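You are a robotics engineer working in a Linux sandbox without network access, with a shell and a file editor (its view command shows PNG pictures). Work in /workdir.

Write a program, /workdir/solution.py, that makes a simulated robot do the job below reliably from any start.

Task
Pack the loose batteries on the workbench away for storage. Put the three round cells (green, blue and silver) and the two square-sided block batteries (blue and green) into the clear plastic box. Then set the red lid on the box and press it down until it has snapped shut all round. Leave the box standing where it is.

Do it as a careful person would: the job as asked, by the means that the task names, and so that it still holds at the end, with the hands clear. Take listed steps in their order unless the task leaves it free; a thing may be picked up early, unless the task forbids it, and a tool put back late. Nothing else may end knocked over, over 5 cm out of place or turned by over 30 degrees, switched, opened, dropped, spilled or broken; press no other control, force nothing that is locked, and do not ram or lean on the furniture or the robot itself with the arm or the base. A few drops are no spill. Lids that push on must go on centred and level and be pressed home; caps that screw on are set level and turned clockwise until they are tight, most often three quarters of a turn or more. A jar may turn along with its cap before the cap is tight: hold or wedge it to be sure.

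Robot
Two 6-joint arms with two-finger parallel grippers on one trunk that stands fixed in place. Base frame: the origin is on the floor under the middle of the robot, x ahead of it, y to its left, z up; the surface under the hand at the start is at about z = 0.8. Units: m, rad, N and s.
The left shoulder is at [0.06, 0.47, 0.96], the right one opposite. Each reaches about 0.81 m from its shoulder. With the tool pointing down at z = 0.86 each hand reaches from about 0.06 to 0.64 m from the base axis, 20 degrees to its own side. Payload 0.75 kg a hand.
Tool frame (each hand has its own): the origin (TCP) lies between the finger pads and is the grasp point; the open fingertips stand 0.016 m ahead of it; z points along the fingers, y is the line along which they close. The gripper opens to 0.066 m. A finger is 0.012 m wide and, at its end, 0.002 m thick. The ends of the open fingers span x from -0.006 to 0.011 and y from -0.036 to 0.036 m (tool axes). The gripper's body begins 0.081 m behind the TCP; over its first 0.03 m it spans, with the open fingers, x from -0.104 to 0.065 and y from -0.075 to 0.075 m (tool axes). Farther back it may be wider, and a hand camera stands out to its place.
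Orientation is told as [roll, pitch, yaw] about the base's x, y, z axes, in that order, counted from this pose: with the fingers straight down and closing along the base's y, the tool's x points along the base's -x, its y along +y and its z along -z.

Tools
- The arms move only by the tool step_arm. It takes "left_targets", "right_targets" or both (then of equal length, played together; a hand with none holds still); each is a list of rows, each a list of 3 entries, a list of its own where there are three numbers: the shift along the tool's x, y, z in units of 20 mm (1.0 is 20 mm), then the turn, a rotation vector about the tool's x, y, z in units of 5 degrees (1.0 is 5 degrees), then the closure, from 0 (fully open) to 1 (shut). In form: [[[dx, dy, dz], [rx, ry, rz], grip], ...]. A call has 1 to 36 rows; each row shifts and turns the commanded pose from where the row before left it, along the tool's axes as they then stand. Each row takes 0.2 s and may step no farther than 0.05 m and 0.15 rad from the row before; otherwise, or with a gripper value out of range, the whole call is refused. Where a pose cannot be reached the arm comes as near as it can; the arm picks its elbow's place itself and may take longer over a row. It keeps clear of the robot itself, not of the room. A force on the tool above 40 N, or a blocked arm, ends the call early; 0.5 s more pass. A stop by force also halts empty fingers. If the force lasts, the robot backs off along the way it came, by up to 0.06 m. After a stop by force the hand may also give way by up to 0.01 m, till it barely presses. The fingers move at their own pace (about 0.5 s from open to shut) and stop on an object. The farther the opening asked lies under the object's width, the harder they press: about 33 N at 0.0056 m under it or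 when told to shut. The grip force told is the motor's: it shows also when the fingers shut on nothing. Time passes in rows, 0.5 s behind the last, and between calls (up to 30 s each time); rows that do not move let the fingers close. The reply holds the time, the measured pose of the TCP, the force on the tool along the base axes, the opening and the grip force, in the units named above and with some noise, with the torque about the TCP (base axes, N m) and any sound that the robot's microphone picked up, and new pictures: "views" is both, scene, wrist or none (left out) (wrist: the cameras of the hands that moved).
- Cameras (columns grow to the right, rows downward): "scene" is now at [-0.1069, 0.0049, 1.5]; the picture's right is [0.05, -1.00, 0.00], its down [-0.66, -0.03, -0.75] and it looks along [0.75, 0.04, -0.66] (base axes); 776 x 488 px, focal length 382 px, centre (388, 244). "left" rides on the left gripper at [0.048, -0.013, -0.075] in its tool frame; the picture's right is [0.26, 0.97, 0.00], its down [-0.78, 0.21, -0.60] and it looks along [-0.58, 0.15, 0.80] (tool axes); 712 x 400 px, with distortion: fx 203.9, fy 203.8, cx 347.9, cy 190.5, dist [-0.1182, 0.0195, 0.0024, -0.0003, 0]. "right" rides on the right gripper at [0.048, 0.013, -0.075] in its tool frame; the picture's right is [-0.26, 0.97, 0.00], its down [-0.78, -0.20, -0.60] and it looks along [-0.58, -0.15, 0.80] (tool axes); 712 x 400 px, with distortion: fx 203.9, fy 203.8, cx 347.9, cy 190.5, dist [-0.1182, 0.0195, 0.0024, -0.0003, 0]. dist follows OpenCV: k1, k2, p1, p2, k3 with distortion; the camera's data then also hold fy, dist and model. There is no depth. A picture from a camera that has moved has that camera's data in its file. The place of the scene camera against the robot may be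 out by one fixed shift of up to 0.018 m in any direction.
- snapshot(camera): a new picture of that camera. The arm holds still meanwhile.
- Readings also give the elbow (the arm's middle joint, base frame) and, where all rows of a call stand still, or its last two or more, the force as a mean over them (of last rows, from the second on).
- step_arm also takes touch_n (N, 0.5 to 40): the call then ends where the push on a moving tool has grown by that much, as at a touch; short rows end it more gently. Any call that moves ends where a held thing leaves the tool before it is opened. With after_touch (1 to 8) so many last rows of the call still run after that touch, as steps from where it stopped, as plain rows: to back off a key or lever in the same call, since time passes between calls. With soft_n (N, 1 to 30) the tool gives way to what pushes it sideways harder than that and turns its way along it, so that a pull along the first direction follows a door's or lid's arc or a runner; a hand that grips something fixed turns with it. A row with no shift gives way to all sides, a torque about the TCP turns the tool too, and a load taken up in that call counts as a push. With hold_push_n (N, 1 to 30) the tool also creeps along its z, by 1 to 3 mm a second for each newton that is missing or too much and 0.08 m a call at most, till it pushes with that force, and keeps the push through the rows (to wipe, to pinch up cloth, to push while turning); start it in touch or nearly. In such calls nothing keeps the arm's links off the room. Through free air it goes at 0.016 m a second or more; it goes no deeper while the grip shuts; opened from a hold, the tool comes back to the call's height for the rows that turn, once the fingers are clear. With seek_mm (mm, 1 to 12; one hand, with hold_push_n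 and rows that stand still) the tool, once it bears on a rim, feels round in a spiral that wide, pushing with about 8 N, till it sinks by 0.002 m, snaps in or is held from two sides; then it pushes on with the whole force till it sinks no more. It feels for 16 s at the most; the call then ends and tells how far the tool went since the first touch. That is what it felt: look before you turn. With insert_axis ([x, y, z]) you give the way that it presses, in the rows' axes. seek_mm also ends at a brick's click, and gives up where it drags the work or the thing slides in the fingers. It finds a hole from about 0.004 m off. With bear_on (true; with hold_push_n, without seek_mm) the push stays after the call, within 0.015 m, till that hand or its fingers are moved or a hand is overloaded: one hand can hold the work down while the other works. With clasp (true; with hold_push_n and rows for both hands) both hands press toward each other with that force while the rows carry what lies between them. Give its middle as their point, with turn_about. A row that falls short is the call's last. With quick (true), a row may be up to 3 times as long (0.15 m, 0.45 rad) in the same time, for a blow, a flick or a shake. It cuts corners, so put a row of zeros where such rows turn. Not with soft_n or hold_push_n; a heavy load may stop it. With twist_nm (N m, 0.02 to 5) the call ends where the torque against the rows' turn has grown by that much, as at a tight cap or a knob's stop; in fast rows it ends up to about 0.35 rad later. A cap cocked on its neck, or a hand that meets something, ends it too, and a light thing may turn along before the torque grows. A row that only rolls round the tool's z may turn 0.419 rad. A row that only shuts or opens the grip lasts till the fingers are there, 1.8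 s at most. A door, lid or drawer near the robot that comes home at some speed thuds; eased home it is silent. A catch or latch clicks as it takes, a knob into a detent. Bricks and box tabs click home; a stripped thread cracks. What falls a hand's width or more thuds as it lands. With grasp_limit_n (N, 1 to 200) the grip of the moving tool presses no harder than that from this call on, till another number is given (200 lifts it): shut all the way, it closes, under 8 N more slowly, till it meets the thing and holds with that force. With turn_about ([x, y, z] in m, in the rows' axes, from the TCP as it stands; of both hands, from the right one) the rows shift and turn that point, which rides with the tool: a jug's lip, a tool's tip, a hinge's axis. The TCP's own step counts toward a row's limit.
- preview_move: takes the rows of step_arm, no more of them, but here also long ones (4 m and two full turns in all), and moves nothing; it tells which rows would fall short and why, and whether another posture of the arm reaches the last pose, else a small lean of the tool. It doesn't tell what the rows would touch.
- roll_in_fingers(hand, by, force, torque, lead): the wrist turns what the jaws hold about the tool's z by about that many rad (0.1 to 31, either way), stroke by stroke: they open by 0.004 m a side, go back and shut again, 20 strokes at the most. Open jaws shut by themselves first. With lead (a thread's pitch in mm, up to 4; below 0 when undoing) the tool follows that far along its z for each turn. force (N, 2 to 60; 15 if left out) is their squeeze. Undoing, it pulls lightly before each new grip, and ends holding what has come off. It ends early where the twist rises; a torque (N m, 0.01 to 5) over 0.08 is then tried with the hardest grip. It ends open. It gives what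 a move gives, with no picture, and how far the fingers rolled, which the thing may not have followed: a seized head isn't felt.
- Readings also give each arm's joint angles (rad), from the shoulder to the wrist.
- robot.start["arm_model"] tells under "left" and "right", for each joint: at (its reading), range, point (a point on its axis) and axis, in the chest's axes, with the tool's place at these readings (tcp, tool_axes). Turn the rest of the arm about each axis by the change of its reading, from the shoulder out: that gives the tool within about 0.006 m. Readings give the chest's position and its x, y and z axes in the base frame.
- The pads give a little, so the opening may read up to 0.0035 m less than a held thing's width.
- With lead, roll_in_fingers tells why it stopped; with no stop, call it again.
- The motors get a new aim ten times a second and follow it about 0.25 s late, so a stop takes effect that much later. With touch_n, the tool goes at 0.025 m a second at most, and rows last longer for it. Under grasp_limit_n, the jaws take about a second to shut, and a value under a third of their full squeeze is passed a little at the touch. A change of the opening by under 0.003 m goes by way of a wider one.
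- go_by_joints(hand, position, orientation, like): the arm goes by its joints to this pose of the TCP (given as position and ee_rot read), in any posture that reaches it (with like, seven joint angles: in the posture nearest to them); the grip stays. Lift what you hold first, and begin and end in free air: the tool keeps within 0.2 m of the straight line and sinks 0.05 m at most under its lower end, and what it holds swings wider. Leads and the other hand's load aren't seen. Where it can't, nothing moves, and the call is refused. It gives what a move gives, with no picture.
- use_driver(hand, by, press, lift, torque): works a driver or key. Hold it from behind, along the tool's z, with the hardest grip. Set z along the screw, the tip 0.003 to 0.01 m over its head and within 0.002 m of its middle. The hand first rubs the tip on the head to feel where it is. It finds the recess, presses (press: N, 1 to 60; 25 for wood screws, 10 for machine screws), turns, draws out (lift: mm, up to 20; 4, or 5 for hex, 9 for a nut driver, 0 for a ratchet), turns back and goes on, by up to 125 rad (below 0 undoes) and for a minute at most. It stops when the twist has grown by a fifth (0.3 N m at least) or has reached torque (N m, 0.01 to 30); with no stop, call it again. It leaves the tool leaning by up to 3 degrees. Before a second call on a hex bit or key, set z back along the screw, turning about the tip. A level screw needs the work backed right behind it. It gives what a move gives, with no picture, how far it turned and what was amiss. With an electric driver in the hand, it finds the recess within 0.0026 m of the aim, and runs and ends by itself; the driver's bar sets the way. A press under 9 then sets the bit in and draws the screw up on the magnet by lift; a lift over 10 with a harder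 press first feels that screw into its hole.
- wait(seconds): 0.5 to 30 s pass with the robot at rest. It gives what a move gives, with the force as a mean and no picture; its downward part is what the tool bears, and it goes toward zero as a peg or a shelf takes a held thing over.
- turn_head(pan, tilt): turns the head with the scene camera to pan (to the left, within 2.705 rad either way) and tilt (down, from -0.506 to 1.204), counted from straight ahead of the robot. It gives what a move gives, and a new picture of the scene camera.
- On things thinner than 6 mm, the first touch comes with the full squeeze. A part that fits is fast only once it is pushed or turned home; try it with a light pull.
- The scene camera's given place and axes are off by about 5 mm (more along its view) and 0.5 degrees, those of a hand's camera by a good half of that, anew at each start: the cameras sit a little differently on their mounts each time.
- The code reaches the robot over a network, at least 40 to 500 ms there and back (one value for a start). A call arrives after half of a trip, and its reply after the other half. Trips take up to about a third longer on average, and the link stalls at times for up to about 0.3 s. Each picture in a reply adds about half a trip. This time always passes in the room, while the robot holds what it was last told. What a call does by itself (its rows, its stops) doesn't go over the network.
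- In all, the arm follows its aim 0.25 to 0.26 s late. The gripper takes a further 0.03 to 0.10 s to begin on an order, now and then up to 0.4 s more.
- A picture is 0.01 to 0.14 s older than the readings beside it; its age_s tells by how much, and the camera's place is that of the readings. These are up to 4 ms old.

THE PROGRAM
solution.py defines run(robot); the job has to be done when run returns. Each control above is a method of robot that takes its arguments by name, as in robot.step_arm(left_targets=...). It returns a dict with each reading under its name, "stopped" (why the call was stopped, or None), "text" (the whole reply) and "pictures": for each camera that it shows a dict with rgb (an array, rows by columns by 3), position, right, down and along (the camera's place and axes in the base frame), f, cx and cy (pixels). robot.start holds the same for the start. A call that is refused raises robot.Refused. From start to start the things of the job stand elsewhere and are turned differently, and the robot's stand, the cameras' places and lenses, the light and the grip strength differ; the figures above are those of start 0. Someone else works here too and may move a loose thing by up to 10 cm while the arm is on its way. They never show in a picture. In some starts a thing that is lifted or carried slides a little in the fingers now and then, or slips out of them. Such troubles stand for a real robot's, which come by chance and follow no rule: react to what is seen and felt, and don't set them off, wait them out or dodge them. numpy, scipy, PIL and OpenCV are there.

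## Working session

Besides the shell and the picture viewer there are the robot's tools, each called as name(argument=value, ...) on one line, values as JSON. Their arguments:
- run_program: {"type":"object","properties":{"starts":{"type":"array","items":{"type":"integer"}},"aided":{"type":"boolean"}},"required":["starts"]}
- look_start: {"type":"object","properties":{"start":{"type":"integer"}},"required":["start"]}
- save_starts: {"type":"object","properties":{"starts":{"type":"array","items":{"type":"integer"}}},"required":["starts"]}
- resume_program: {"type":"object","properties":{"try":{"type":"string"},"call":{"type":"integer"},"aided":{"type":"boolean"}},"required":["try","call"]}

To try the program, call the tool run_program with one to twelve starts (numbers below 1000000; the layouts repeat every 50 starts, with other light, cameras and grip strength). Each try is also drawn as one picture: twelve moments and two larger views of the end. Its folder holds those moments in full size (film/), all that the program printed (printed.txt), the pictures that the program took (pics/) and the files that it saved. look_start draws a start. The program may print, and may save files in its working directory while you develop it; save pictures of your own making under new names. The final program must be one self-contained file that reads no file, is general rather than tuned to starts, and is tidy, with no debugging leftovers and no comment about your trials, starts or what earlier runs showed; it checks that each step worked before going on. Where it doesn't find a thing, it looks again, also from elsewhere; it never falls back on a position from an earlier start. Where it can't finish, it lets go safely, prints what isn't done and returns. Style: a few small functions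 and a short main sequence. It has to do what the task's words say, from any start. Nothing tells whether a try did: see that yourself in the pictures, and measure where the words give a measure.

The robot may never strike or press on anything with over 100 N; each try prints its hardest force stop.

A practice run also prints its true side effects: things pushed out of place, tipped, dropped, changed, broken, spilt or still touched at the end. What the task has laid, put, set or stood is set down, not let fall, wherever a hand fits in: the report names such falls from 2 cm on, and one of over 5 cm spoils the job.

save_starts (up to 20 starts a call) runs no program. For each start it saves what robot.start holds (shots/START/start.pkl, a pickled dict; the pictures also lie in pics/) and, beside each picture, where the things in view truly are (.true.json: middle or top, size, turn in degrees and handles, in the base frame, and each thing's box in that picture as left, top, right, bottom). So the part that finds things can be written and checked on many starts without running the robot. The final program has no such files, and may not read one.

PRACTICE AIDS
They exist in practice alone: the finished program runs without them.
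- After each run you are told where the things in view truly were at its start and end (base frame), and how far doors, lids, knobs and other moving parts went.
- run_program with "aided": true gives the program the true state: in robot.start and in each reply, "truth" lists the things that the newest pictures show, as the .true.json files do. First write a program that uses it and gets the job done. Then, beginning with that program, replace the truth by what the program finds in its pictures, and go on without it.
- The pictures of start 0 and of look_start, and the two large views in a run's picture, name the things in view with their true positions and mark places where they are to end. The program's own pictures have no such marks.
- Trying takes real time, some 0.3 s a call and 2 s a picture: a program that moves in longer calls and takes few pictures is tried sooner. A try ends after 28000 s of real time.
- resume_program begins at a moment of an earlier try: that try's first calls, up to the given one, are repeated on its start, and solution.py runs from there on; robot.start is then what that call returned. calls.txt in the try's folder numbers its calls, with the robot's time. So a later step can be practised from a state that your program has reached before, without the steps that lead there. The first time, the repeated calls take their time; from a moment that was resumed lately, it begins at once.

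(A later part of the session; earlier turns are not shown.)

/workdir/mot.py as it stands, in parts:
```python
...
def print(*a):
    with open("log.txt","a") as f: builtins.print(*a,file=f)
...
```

View /workdir/v083a.png

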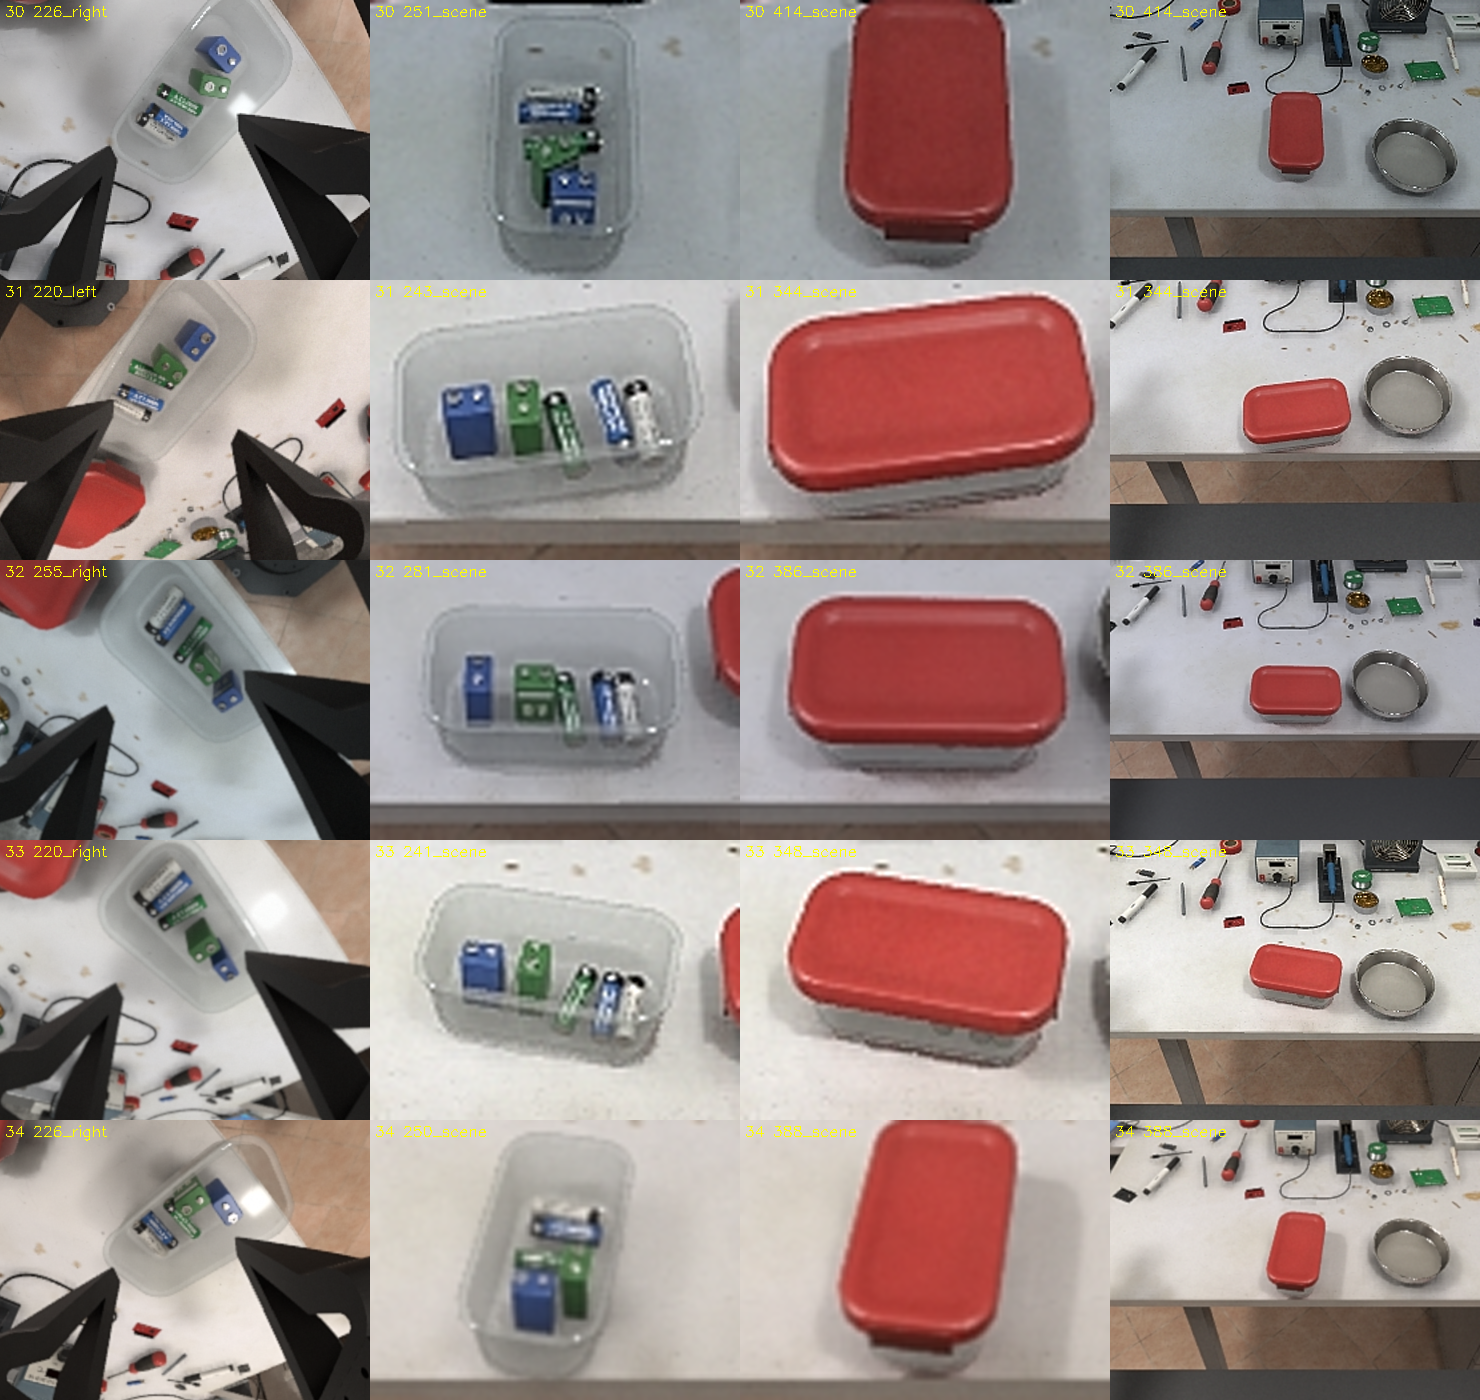

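View /workdir/v083b.png

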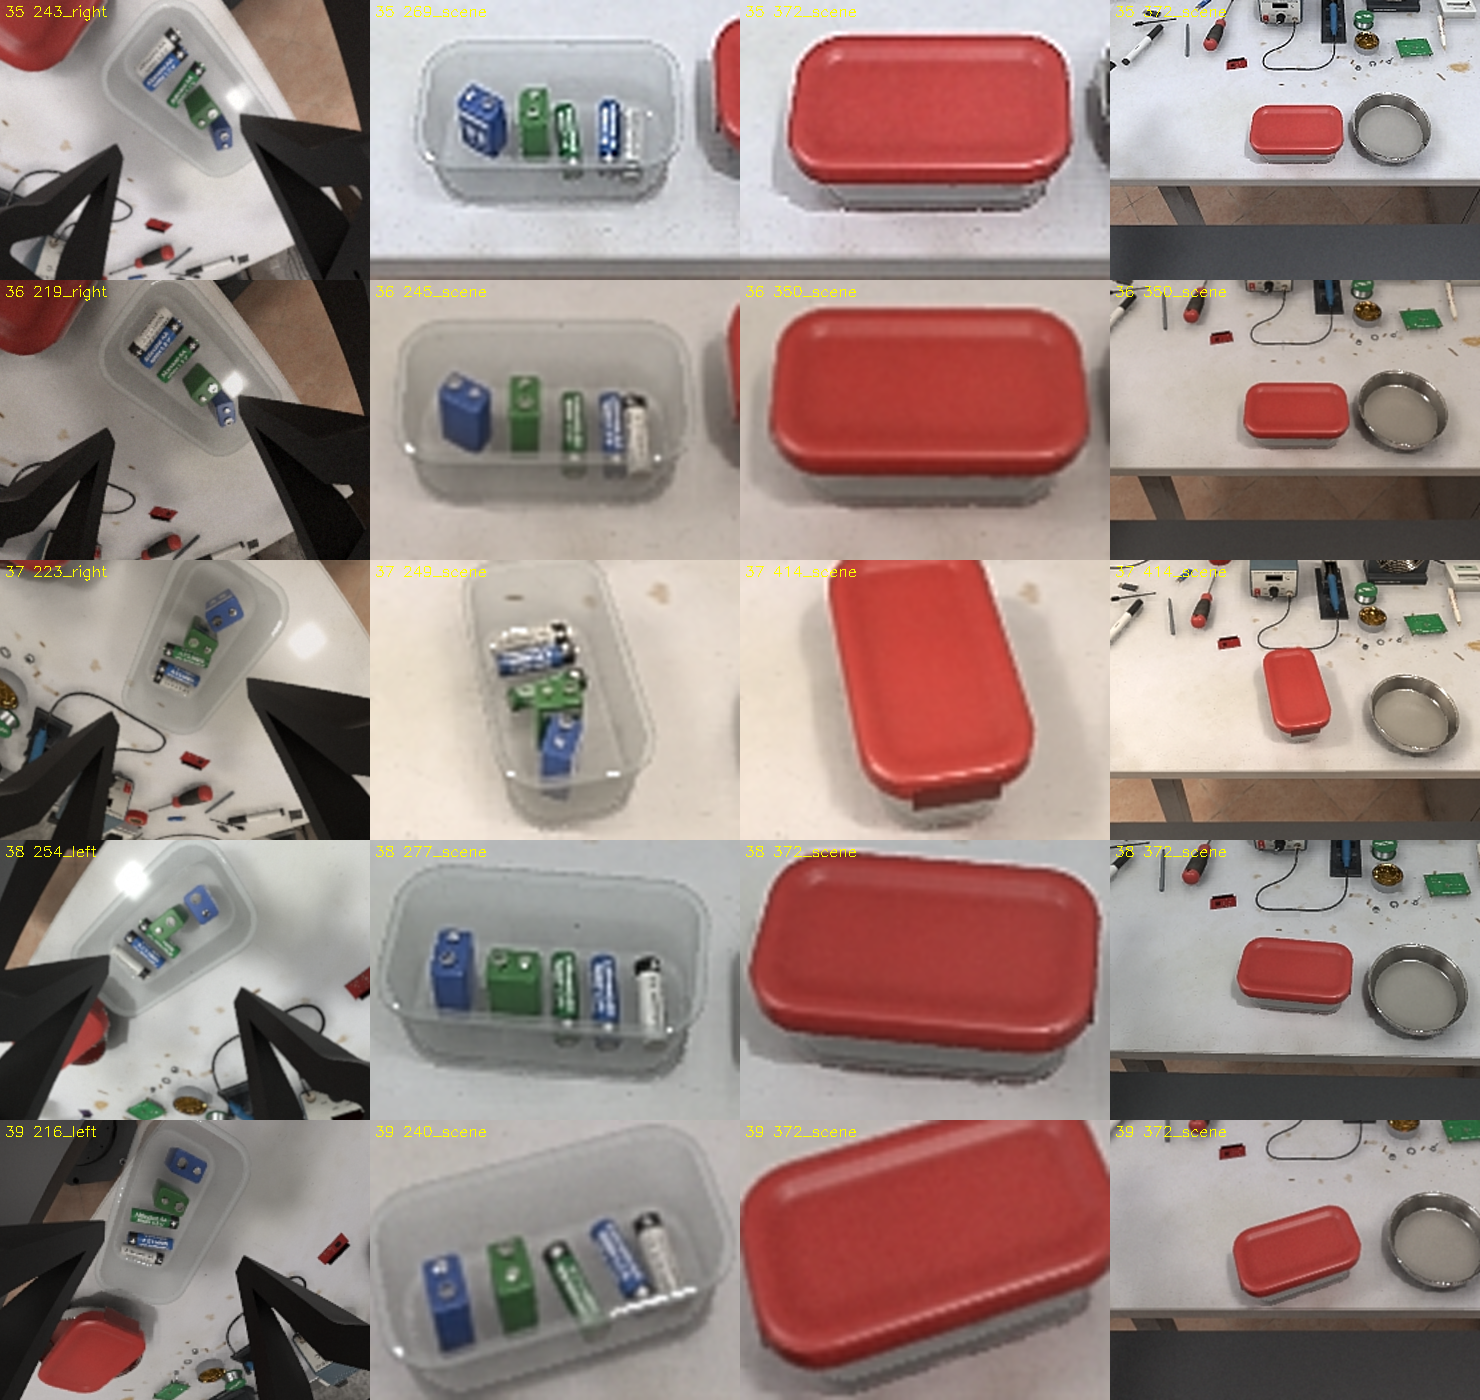

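```bash
cd /workdir && ls src && wc -l src/[1-9]_*.py && sed -n '/^def ease_in/,$p' solution.py
```

```text
1_base.py
2_arm.py
3_things.py
4_sight.py
5_rig.py
6_find.py
7_pack.py
8_lid.py
9_run.py
  129 src/1_base.py
  222 src/2_arm.py
  147 src/3_things.py
  255 src/4_sight.py
   61 src/5_rig.py
  102 src/6_find.py
  177 src/7_pack.py
  269 src/8_lid.py
   33 src/9_run.py
 1395 total
def ease_in(rig, least):
    """A lid that is caught on the rim hangs over where it dips. Push it in from there, a long side before an end.

    Once the lid's skirt meets the rim, the box goes along for what is left of the push.
    """
    lid = rig.lid
    sides = np.array([X, Y, -X, -Y]) * [lid.a, lid.b, 0]
    edges = carried(lid.pose, sides)
    inward = unit((lid.pose[:3, 3] - edges) * [1, 1, 0])
    overhangs = ((carried(seat(rig), sides) - edges) * inward).sum(1)
    k = np.argmax((lid.pose[2, 3] - edges[:, 2]) * [1, 3, 1, 3] + 0.2 * overhangs)
    arm, tool = point_at(rig, edges[k] - 0.02 * inward[k])
    arm.settle(tool, free=False)
    fingers = carried(tool, hand_points(0))
    space = ((edges[k] - fingers[fingers[:, 2] < edges[k, 2] + lid.h]) @ inward[k]).min()
    excess = max(least - overhangs[k], 0)
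    arm.move(pose((space + overhangs[k] + excess) * inward[k]) @ tool, step=0.002, free=False)
    rig.box.pose = pose(excess * inward[k]) @ rig.box.pose
    arm.move(raised(tool, 0.005), free=False)
    arm.move(raised(tool, 0.05), free=False)


def bear_down(rig, spot, depth):
    """Press on a spot. The arm yields outward, so it is aimed inward; until the lid snaps, it circles to centre it."""
    arm, tool = point_at(rig, spot)
    outward = unit((spot - arm.shoulder) * [1, 1, 0])
    tools = pose(0.008 * np.array([0 * Z, X, Y, -X, -Y]) - depth * (Z + 0.2 * outward)) @ tool
    arm.move(tools[0], step=0.008, free=False)
    for A, B in zip(tools, tools[1:]):
        if not rig.snaps:
            arm.follow(arm.line(A, B, step=0.004), free=False)
    arm.move(raised(arm.tool(), 0.04), free=False)


def look_at_lid(rig):
    rig.lid.footing = ON_BOX if rig.box.spans(rig.lid) else ON_DISH
    views = find(rig, rig.lid)
    fit_lid(views, rig.lid, rig.lid.pose)
    (glimpse_box if rig.box.spans(rig.lid) else track_box)(rig, views)


def seated(rig):
    """Whether the lid lies on the box with no side caught on the rim."""
    corners = carried(inv(rig.box.pose) @ rig.lid.pose, rig.lid.corners)
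    return norm(corners.mean(0)[:2]) < 0.02 and corners[:, 2].max() < rig.box.h + 0.0125


def cover(rig):
    """Move the lid until it is seen to be seated on the box. If easing it in does not help, it is set on anew."""
    nudges = 0
    for _ in range(10):
        look_at_lid(rig)
        if seated(rig):
            return
        if nudges < 4 and (abs(carried(inv(seat(rig)) @ rig.lid.pose, SPOTS) - SPOTS) < (0.013, 0.025, 0.02)).all():
            ease_in(rig, (0.006, 0.006, 0.007, 0.009)[nudges])
            nudges += 1
        else:
            move_lid(rig)
            nudges = 0
        rest(rig)
    raise Trouble("the lid does not seat")


def press(rig):
    """Press on the middle of the lid and toward each end, ever harder, until it has snapped and lies flat."""
    for depth in (0.018, 0.024, 0.03):
        if not seated(rig):
            cover(rig)
        for spot in carried(rig.lid.pose, SPOTS):
            bear_down(rig, spot, depth)
        look_at_lid(rig)
        if rig.snaps and seated(rig):
            return
    raise Trouble("the lid did not snap shut")


# ---------------------------------------------------------------- the job

def rest(rig):
    """Put back whatever is held, and bring the hands to their rest places."""
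    for arm in sorted(rig.arms, key=lambda arm: -arm.tool()[2, 3]):
        if arm.held:
            arm.put_back()
        elif arm.clearance(arm.tool()) < 0.01:
            arm.let_go(0.012)
        arm.park()


def attempt(rig, step, tries):
    """Try a step, from the rest places, until it works."""
    for _ in range(tries):
        try:
            rest(rig)
            step(rig)
            return True
        except (Trouble, rig.robot.Refused) as trouble:
            print(f"{step.__name__}: {trouble}")
    return False


def run(robot):
    rig = Rig(robot)
    if not (attempt(rig, survey, 6) and attempt(rig, pack, 14)):
        print("Not done: the batteries are not all in the box, and the lid is not on.")
    elif not attempt(rig, cover, 5):
        print("Not done: the lid is not on the box.")
    elif not attempt(rig, press, 2):
        print("Not done: the lid has not snapped shut.")
    attempt(rig, rest, 3)
```

```bash
cd /workdir && cat > seq.py <<'EOF'
import sys, glob, os, numpy as np, cv2
out=sys.argv[1]; rows=[]
for a in sys.argv[2:]:
    run,lo,hi,cx,cy,w=a.split(':'); lo,hi,cx,cy,w=map(int,(lo,hi,cx,cy,w))
    fs=[f for f in sorted(glob.glob(f'runs/{run}/pics/*scene.png')) if lo<=int(os.path.basename(f)[:3])<=hi]
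    ims=[]
    for f in fs[:14]:
        h=int(w*0.7)
        im=cv2.resize(cv2.imread(f)[cy-h:cy+h,cx-w:cx+w],(210,147),interpolation=cv2.INTER_CUBIC)
        cv2.putText(im,run[-2:]+' '+os.path.basename(f)[:3],(2,12),0,0.45,(0,255,255),1); ims.append(im)
    while len(ims)<14: ims.append(np.zeros_like(ims[0]))
    rows+= [np.hstack(ims[:7]),np.hstack(ims[7:])]
cv2.imwrite(out,np.vstack(rows))
EOF
python3 - <<'EOF'
import glob,cv2,numpy as np
for r in ['082_start22','083_start30','083_start37','082_start25','083_start32','083_start38']:
    f=sorted(glob.glob(f'/workdir/runs/{r}/pics/*scene.png'))[-1]
    im=cv2.imread(f); b,g,rr=[im[...,k].astype(int) for k in range(3)]
    m=((rr>1.6*g)&(rr>1.6*b)&(rr>70)).astype(np.uint8); m[:,:200]=0; m[:,600:]=0
    n,l,st,c=cv2.connectedComponentsWithStats(m); print(r,c[1+np.argmax(st[1:,4])].round())
EOF
for s in 082_start2{0..9} 083_start3{0..9}; do echo $s $(ls runs/$s/pics/*.png | xargs -n1 basename | awk -F_ '$1>200{printf "%s", substr($2,1,1)}'); done
```

```text
082_start22 [375. 317.]
083_start30 [401. 314.]
083_start37 [405. 320.]
082_start25 [414. 304.]
083_start32 [394. 331.]
083_start38 [361. 353.]
082_start20 rsrsrsllrrssrlslrslrllrrsllrrs
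082_start21 rsrsrrssrlslrrrssrlslrslrllrrsllrrsllrrs
082_start22 rsrsllrrssrlslrllrrssrlslrllrrsslrsrlsrlllrrsllrrs
082_start23 rsrsllrrssrlslrslrllrrsllrrs
082_start24 rsrsllrrssrlslrslrllrrsllrrsllrrs
082_start25 lslsrsrsrsrsrsrsllrrssrlslrslrllrrsllrrs
082_start26 rsrsllrrssrlslrslrllrrsllrrs
082_start27 srsrsrrssrlslrslrllrrsllrrs
082_start28 srsrsrsllrrssrlslrslrllrrsllrrsllrrs
082_start29 lslslsllrrssrlslrslrllrrsllrrs
083_start30 rsrsllrrssrlslrllrrssrlslrslrllrrsllrrs
083_start31 lslsllrrssrlslrslrllrrsllrrs
083_start32 lslslslsrsrsrsllrrssrlslrslrllrrsllrrs
083_start33 rsrsllrrssrlslrslrllrrsllrrs
083_start34 srsrsrsllrrssrlslrslrllrrsllrrsllrrs
083_start35 slsrsrsrsllrrssrlslrslrllrrsllrrs
083_start36 rsrsllrrssrlslrslrllrrsllrrs
083_start37 srsrsllrrssrlslrllrrssrlslrslrllrrsllrrs
083_start38 lslslslslslslsllrrssrlslrslrllrrsllrrs
083_start39 lslsllrrssrlslrslrllrrsllrrsllrrs
```

```bash
cd /workdir && python3 seq.py vseq1.png 082_start21:230:420:420:320:80 082_start22:243:460:410:310:90 083_start30:249:420:440:310:90 083_start37:247:420:440:315:90; python3 seq.py vseq2.png 082_start25:60:260:360:320:70 083_start32:60:230:345:320:70 083_start38:60:230:310:345:70; sed -n '/^def move_lid/,/^def point_at/p' solution.py
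```

```text
def move_lid(rig):
    pinch = plan_lid(rig)
    arm = pinch.arm
    take_lid(rig, pinch)
    arm.follow(arm.joints(pinch.passage(), pinch.bend))
    inspect(rig, rig.other(arm), rig.lid.pose[:3, 3], dip=35 * DEG)
    if pinch.onto_box():
        hook_on(rig, pinch)
    else:
        watch_lid(rig, arm)
        arm.put_down(pinch.tipped(pinch.goal) @ inv(arm.hold), OPEN)


def point_at(rig, spot):
```

View /workdir/vseq1.png

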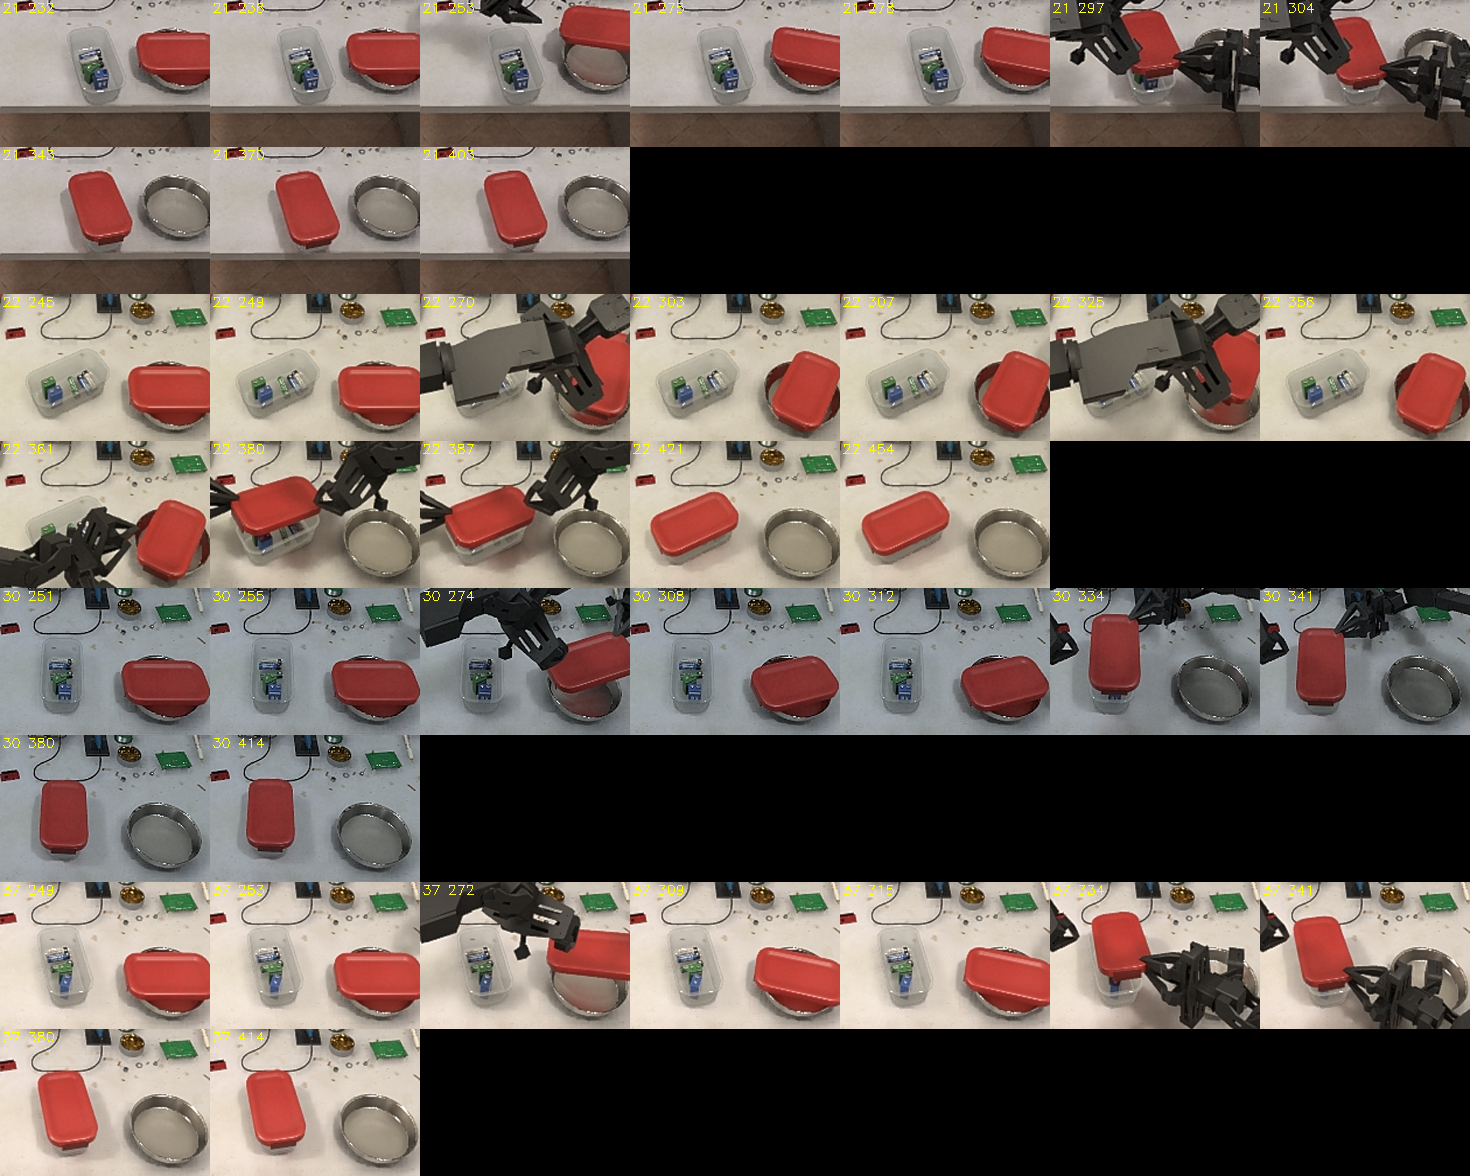

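View /workdir/vseq2.png

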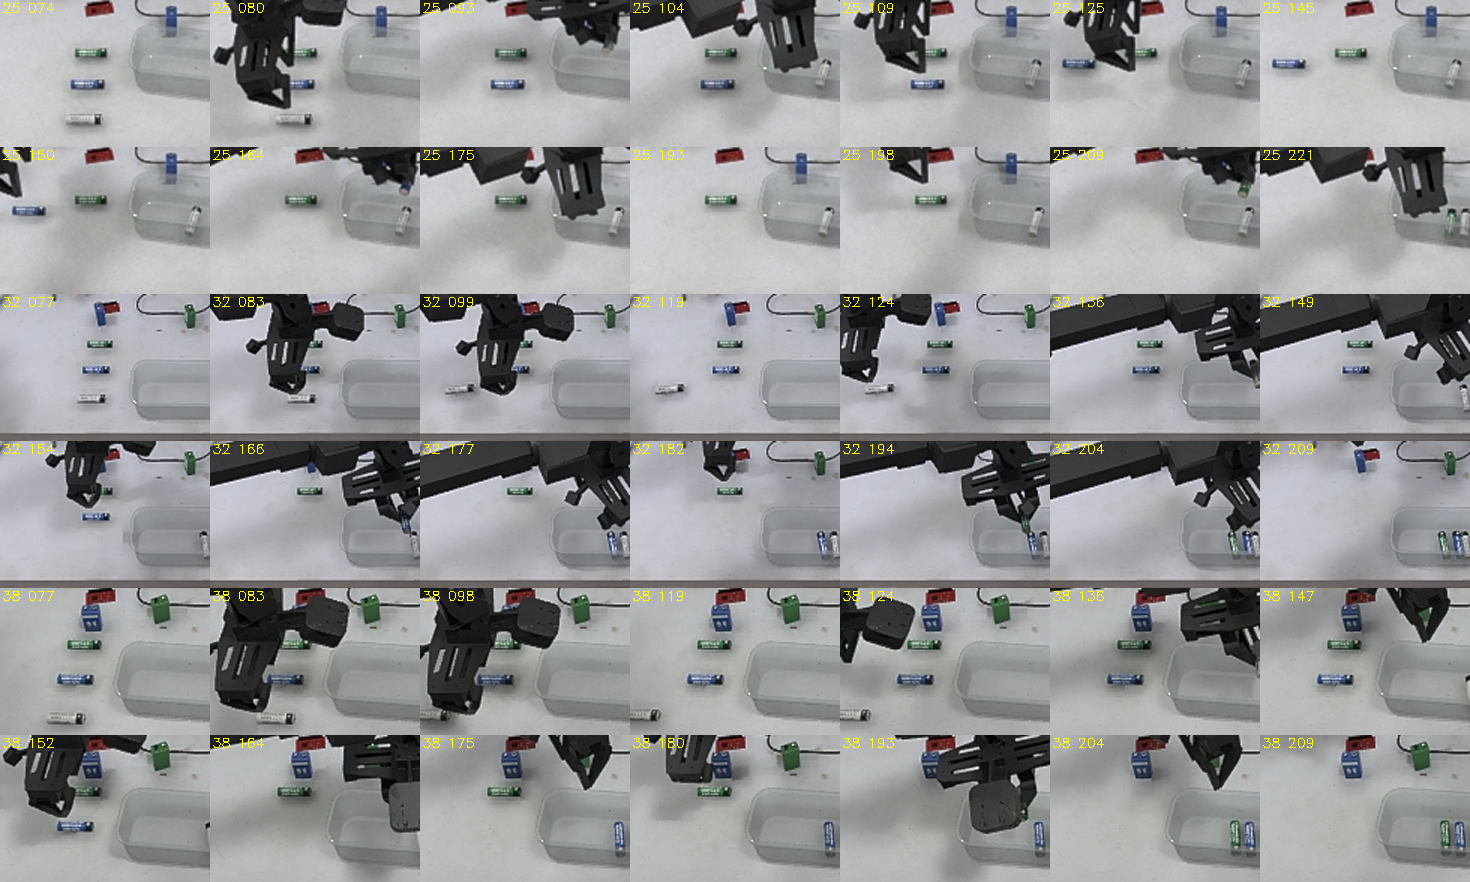

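```bash
cd /workdir && for s in 082_start21 082_start24 082_start28 083_start34 083_start39; do echo $s $(ls runs/$s/pics/*.png | tail -11 | xargs -n1 basename | sed 's/.png//' | tr '\n' ' '); done; cmp solution.py runs/083_start39/solution.py && cmp solution.py runs/082_start20/solution.py && echo same; grep -nE "open\(|pickle|imread|imwrite|truth|np\.load|np\.save|time\.sleep|TODO|debug" solution.py; grep -nE "^import|^from|print\(|snaps" solution.py; python3 -m py_compile solution.py && echo ok
```

```text
082_start21 343_scene 353_left 358_left 364_right 367_right 370_scene 387_left 390_left 396_right 399_right 403_scene
082_start24 299_scene 312_left 315_left 319_right 323_right 327_scene 352_left 355_left 359_right 363_right 367_scene
082_start28 325_scene 339_left 342_left 346_right 349_right 354_scene 376_left 379_left 385_right 388_right 391_scene
083_start34 327_scene 340_left 343_left 348_right 351_right 355_scene 371_left 375_left 381_right 384_right 388_scene
083_start39 305_scene 318_left 322_left 329_right 332_right 336_scene 354_left 358_left 365_right 368_right 372_scene
same
7:import copy
8:import itertools
10:import cv2
11:import numpy as np
12:from numpy.linalg import inv, norm
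13:from scipy.ndimage import gaussian_filter1d
14:from scipy.spatial.transform import Rotation
763:        self.snaps = 0
770:        self.snaps += reply["text"].count("snap")
781:        picture = self.robot.snapshot(camera=eye.name)["pictures"][eye.name]
904:    rig.head = Head(rig.robot.snapshot(camera="scene")["pictures"]["scene"])
1309:    """Press on a spot. The arm yields outward, so it is aimed inward; until the lid snaps, it circles to centre it."""
1315:        if not rig.snaps:
1358:        if rig.snaps and seated(rig):
1383:            print(f"{step.__name__}: {trouble}")
1390:        print("Not done: the batteries are not all in the box, and the lid is not on.")
1392:        print("Not done: the lid is not on the box.")
1394:        print("Not done: the lid has not snapped shut.")
ok
```

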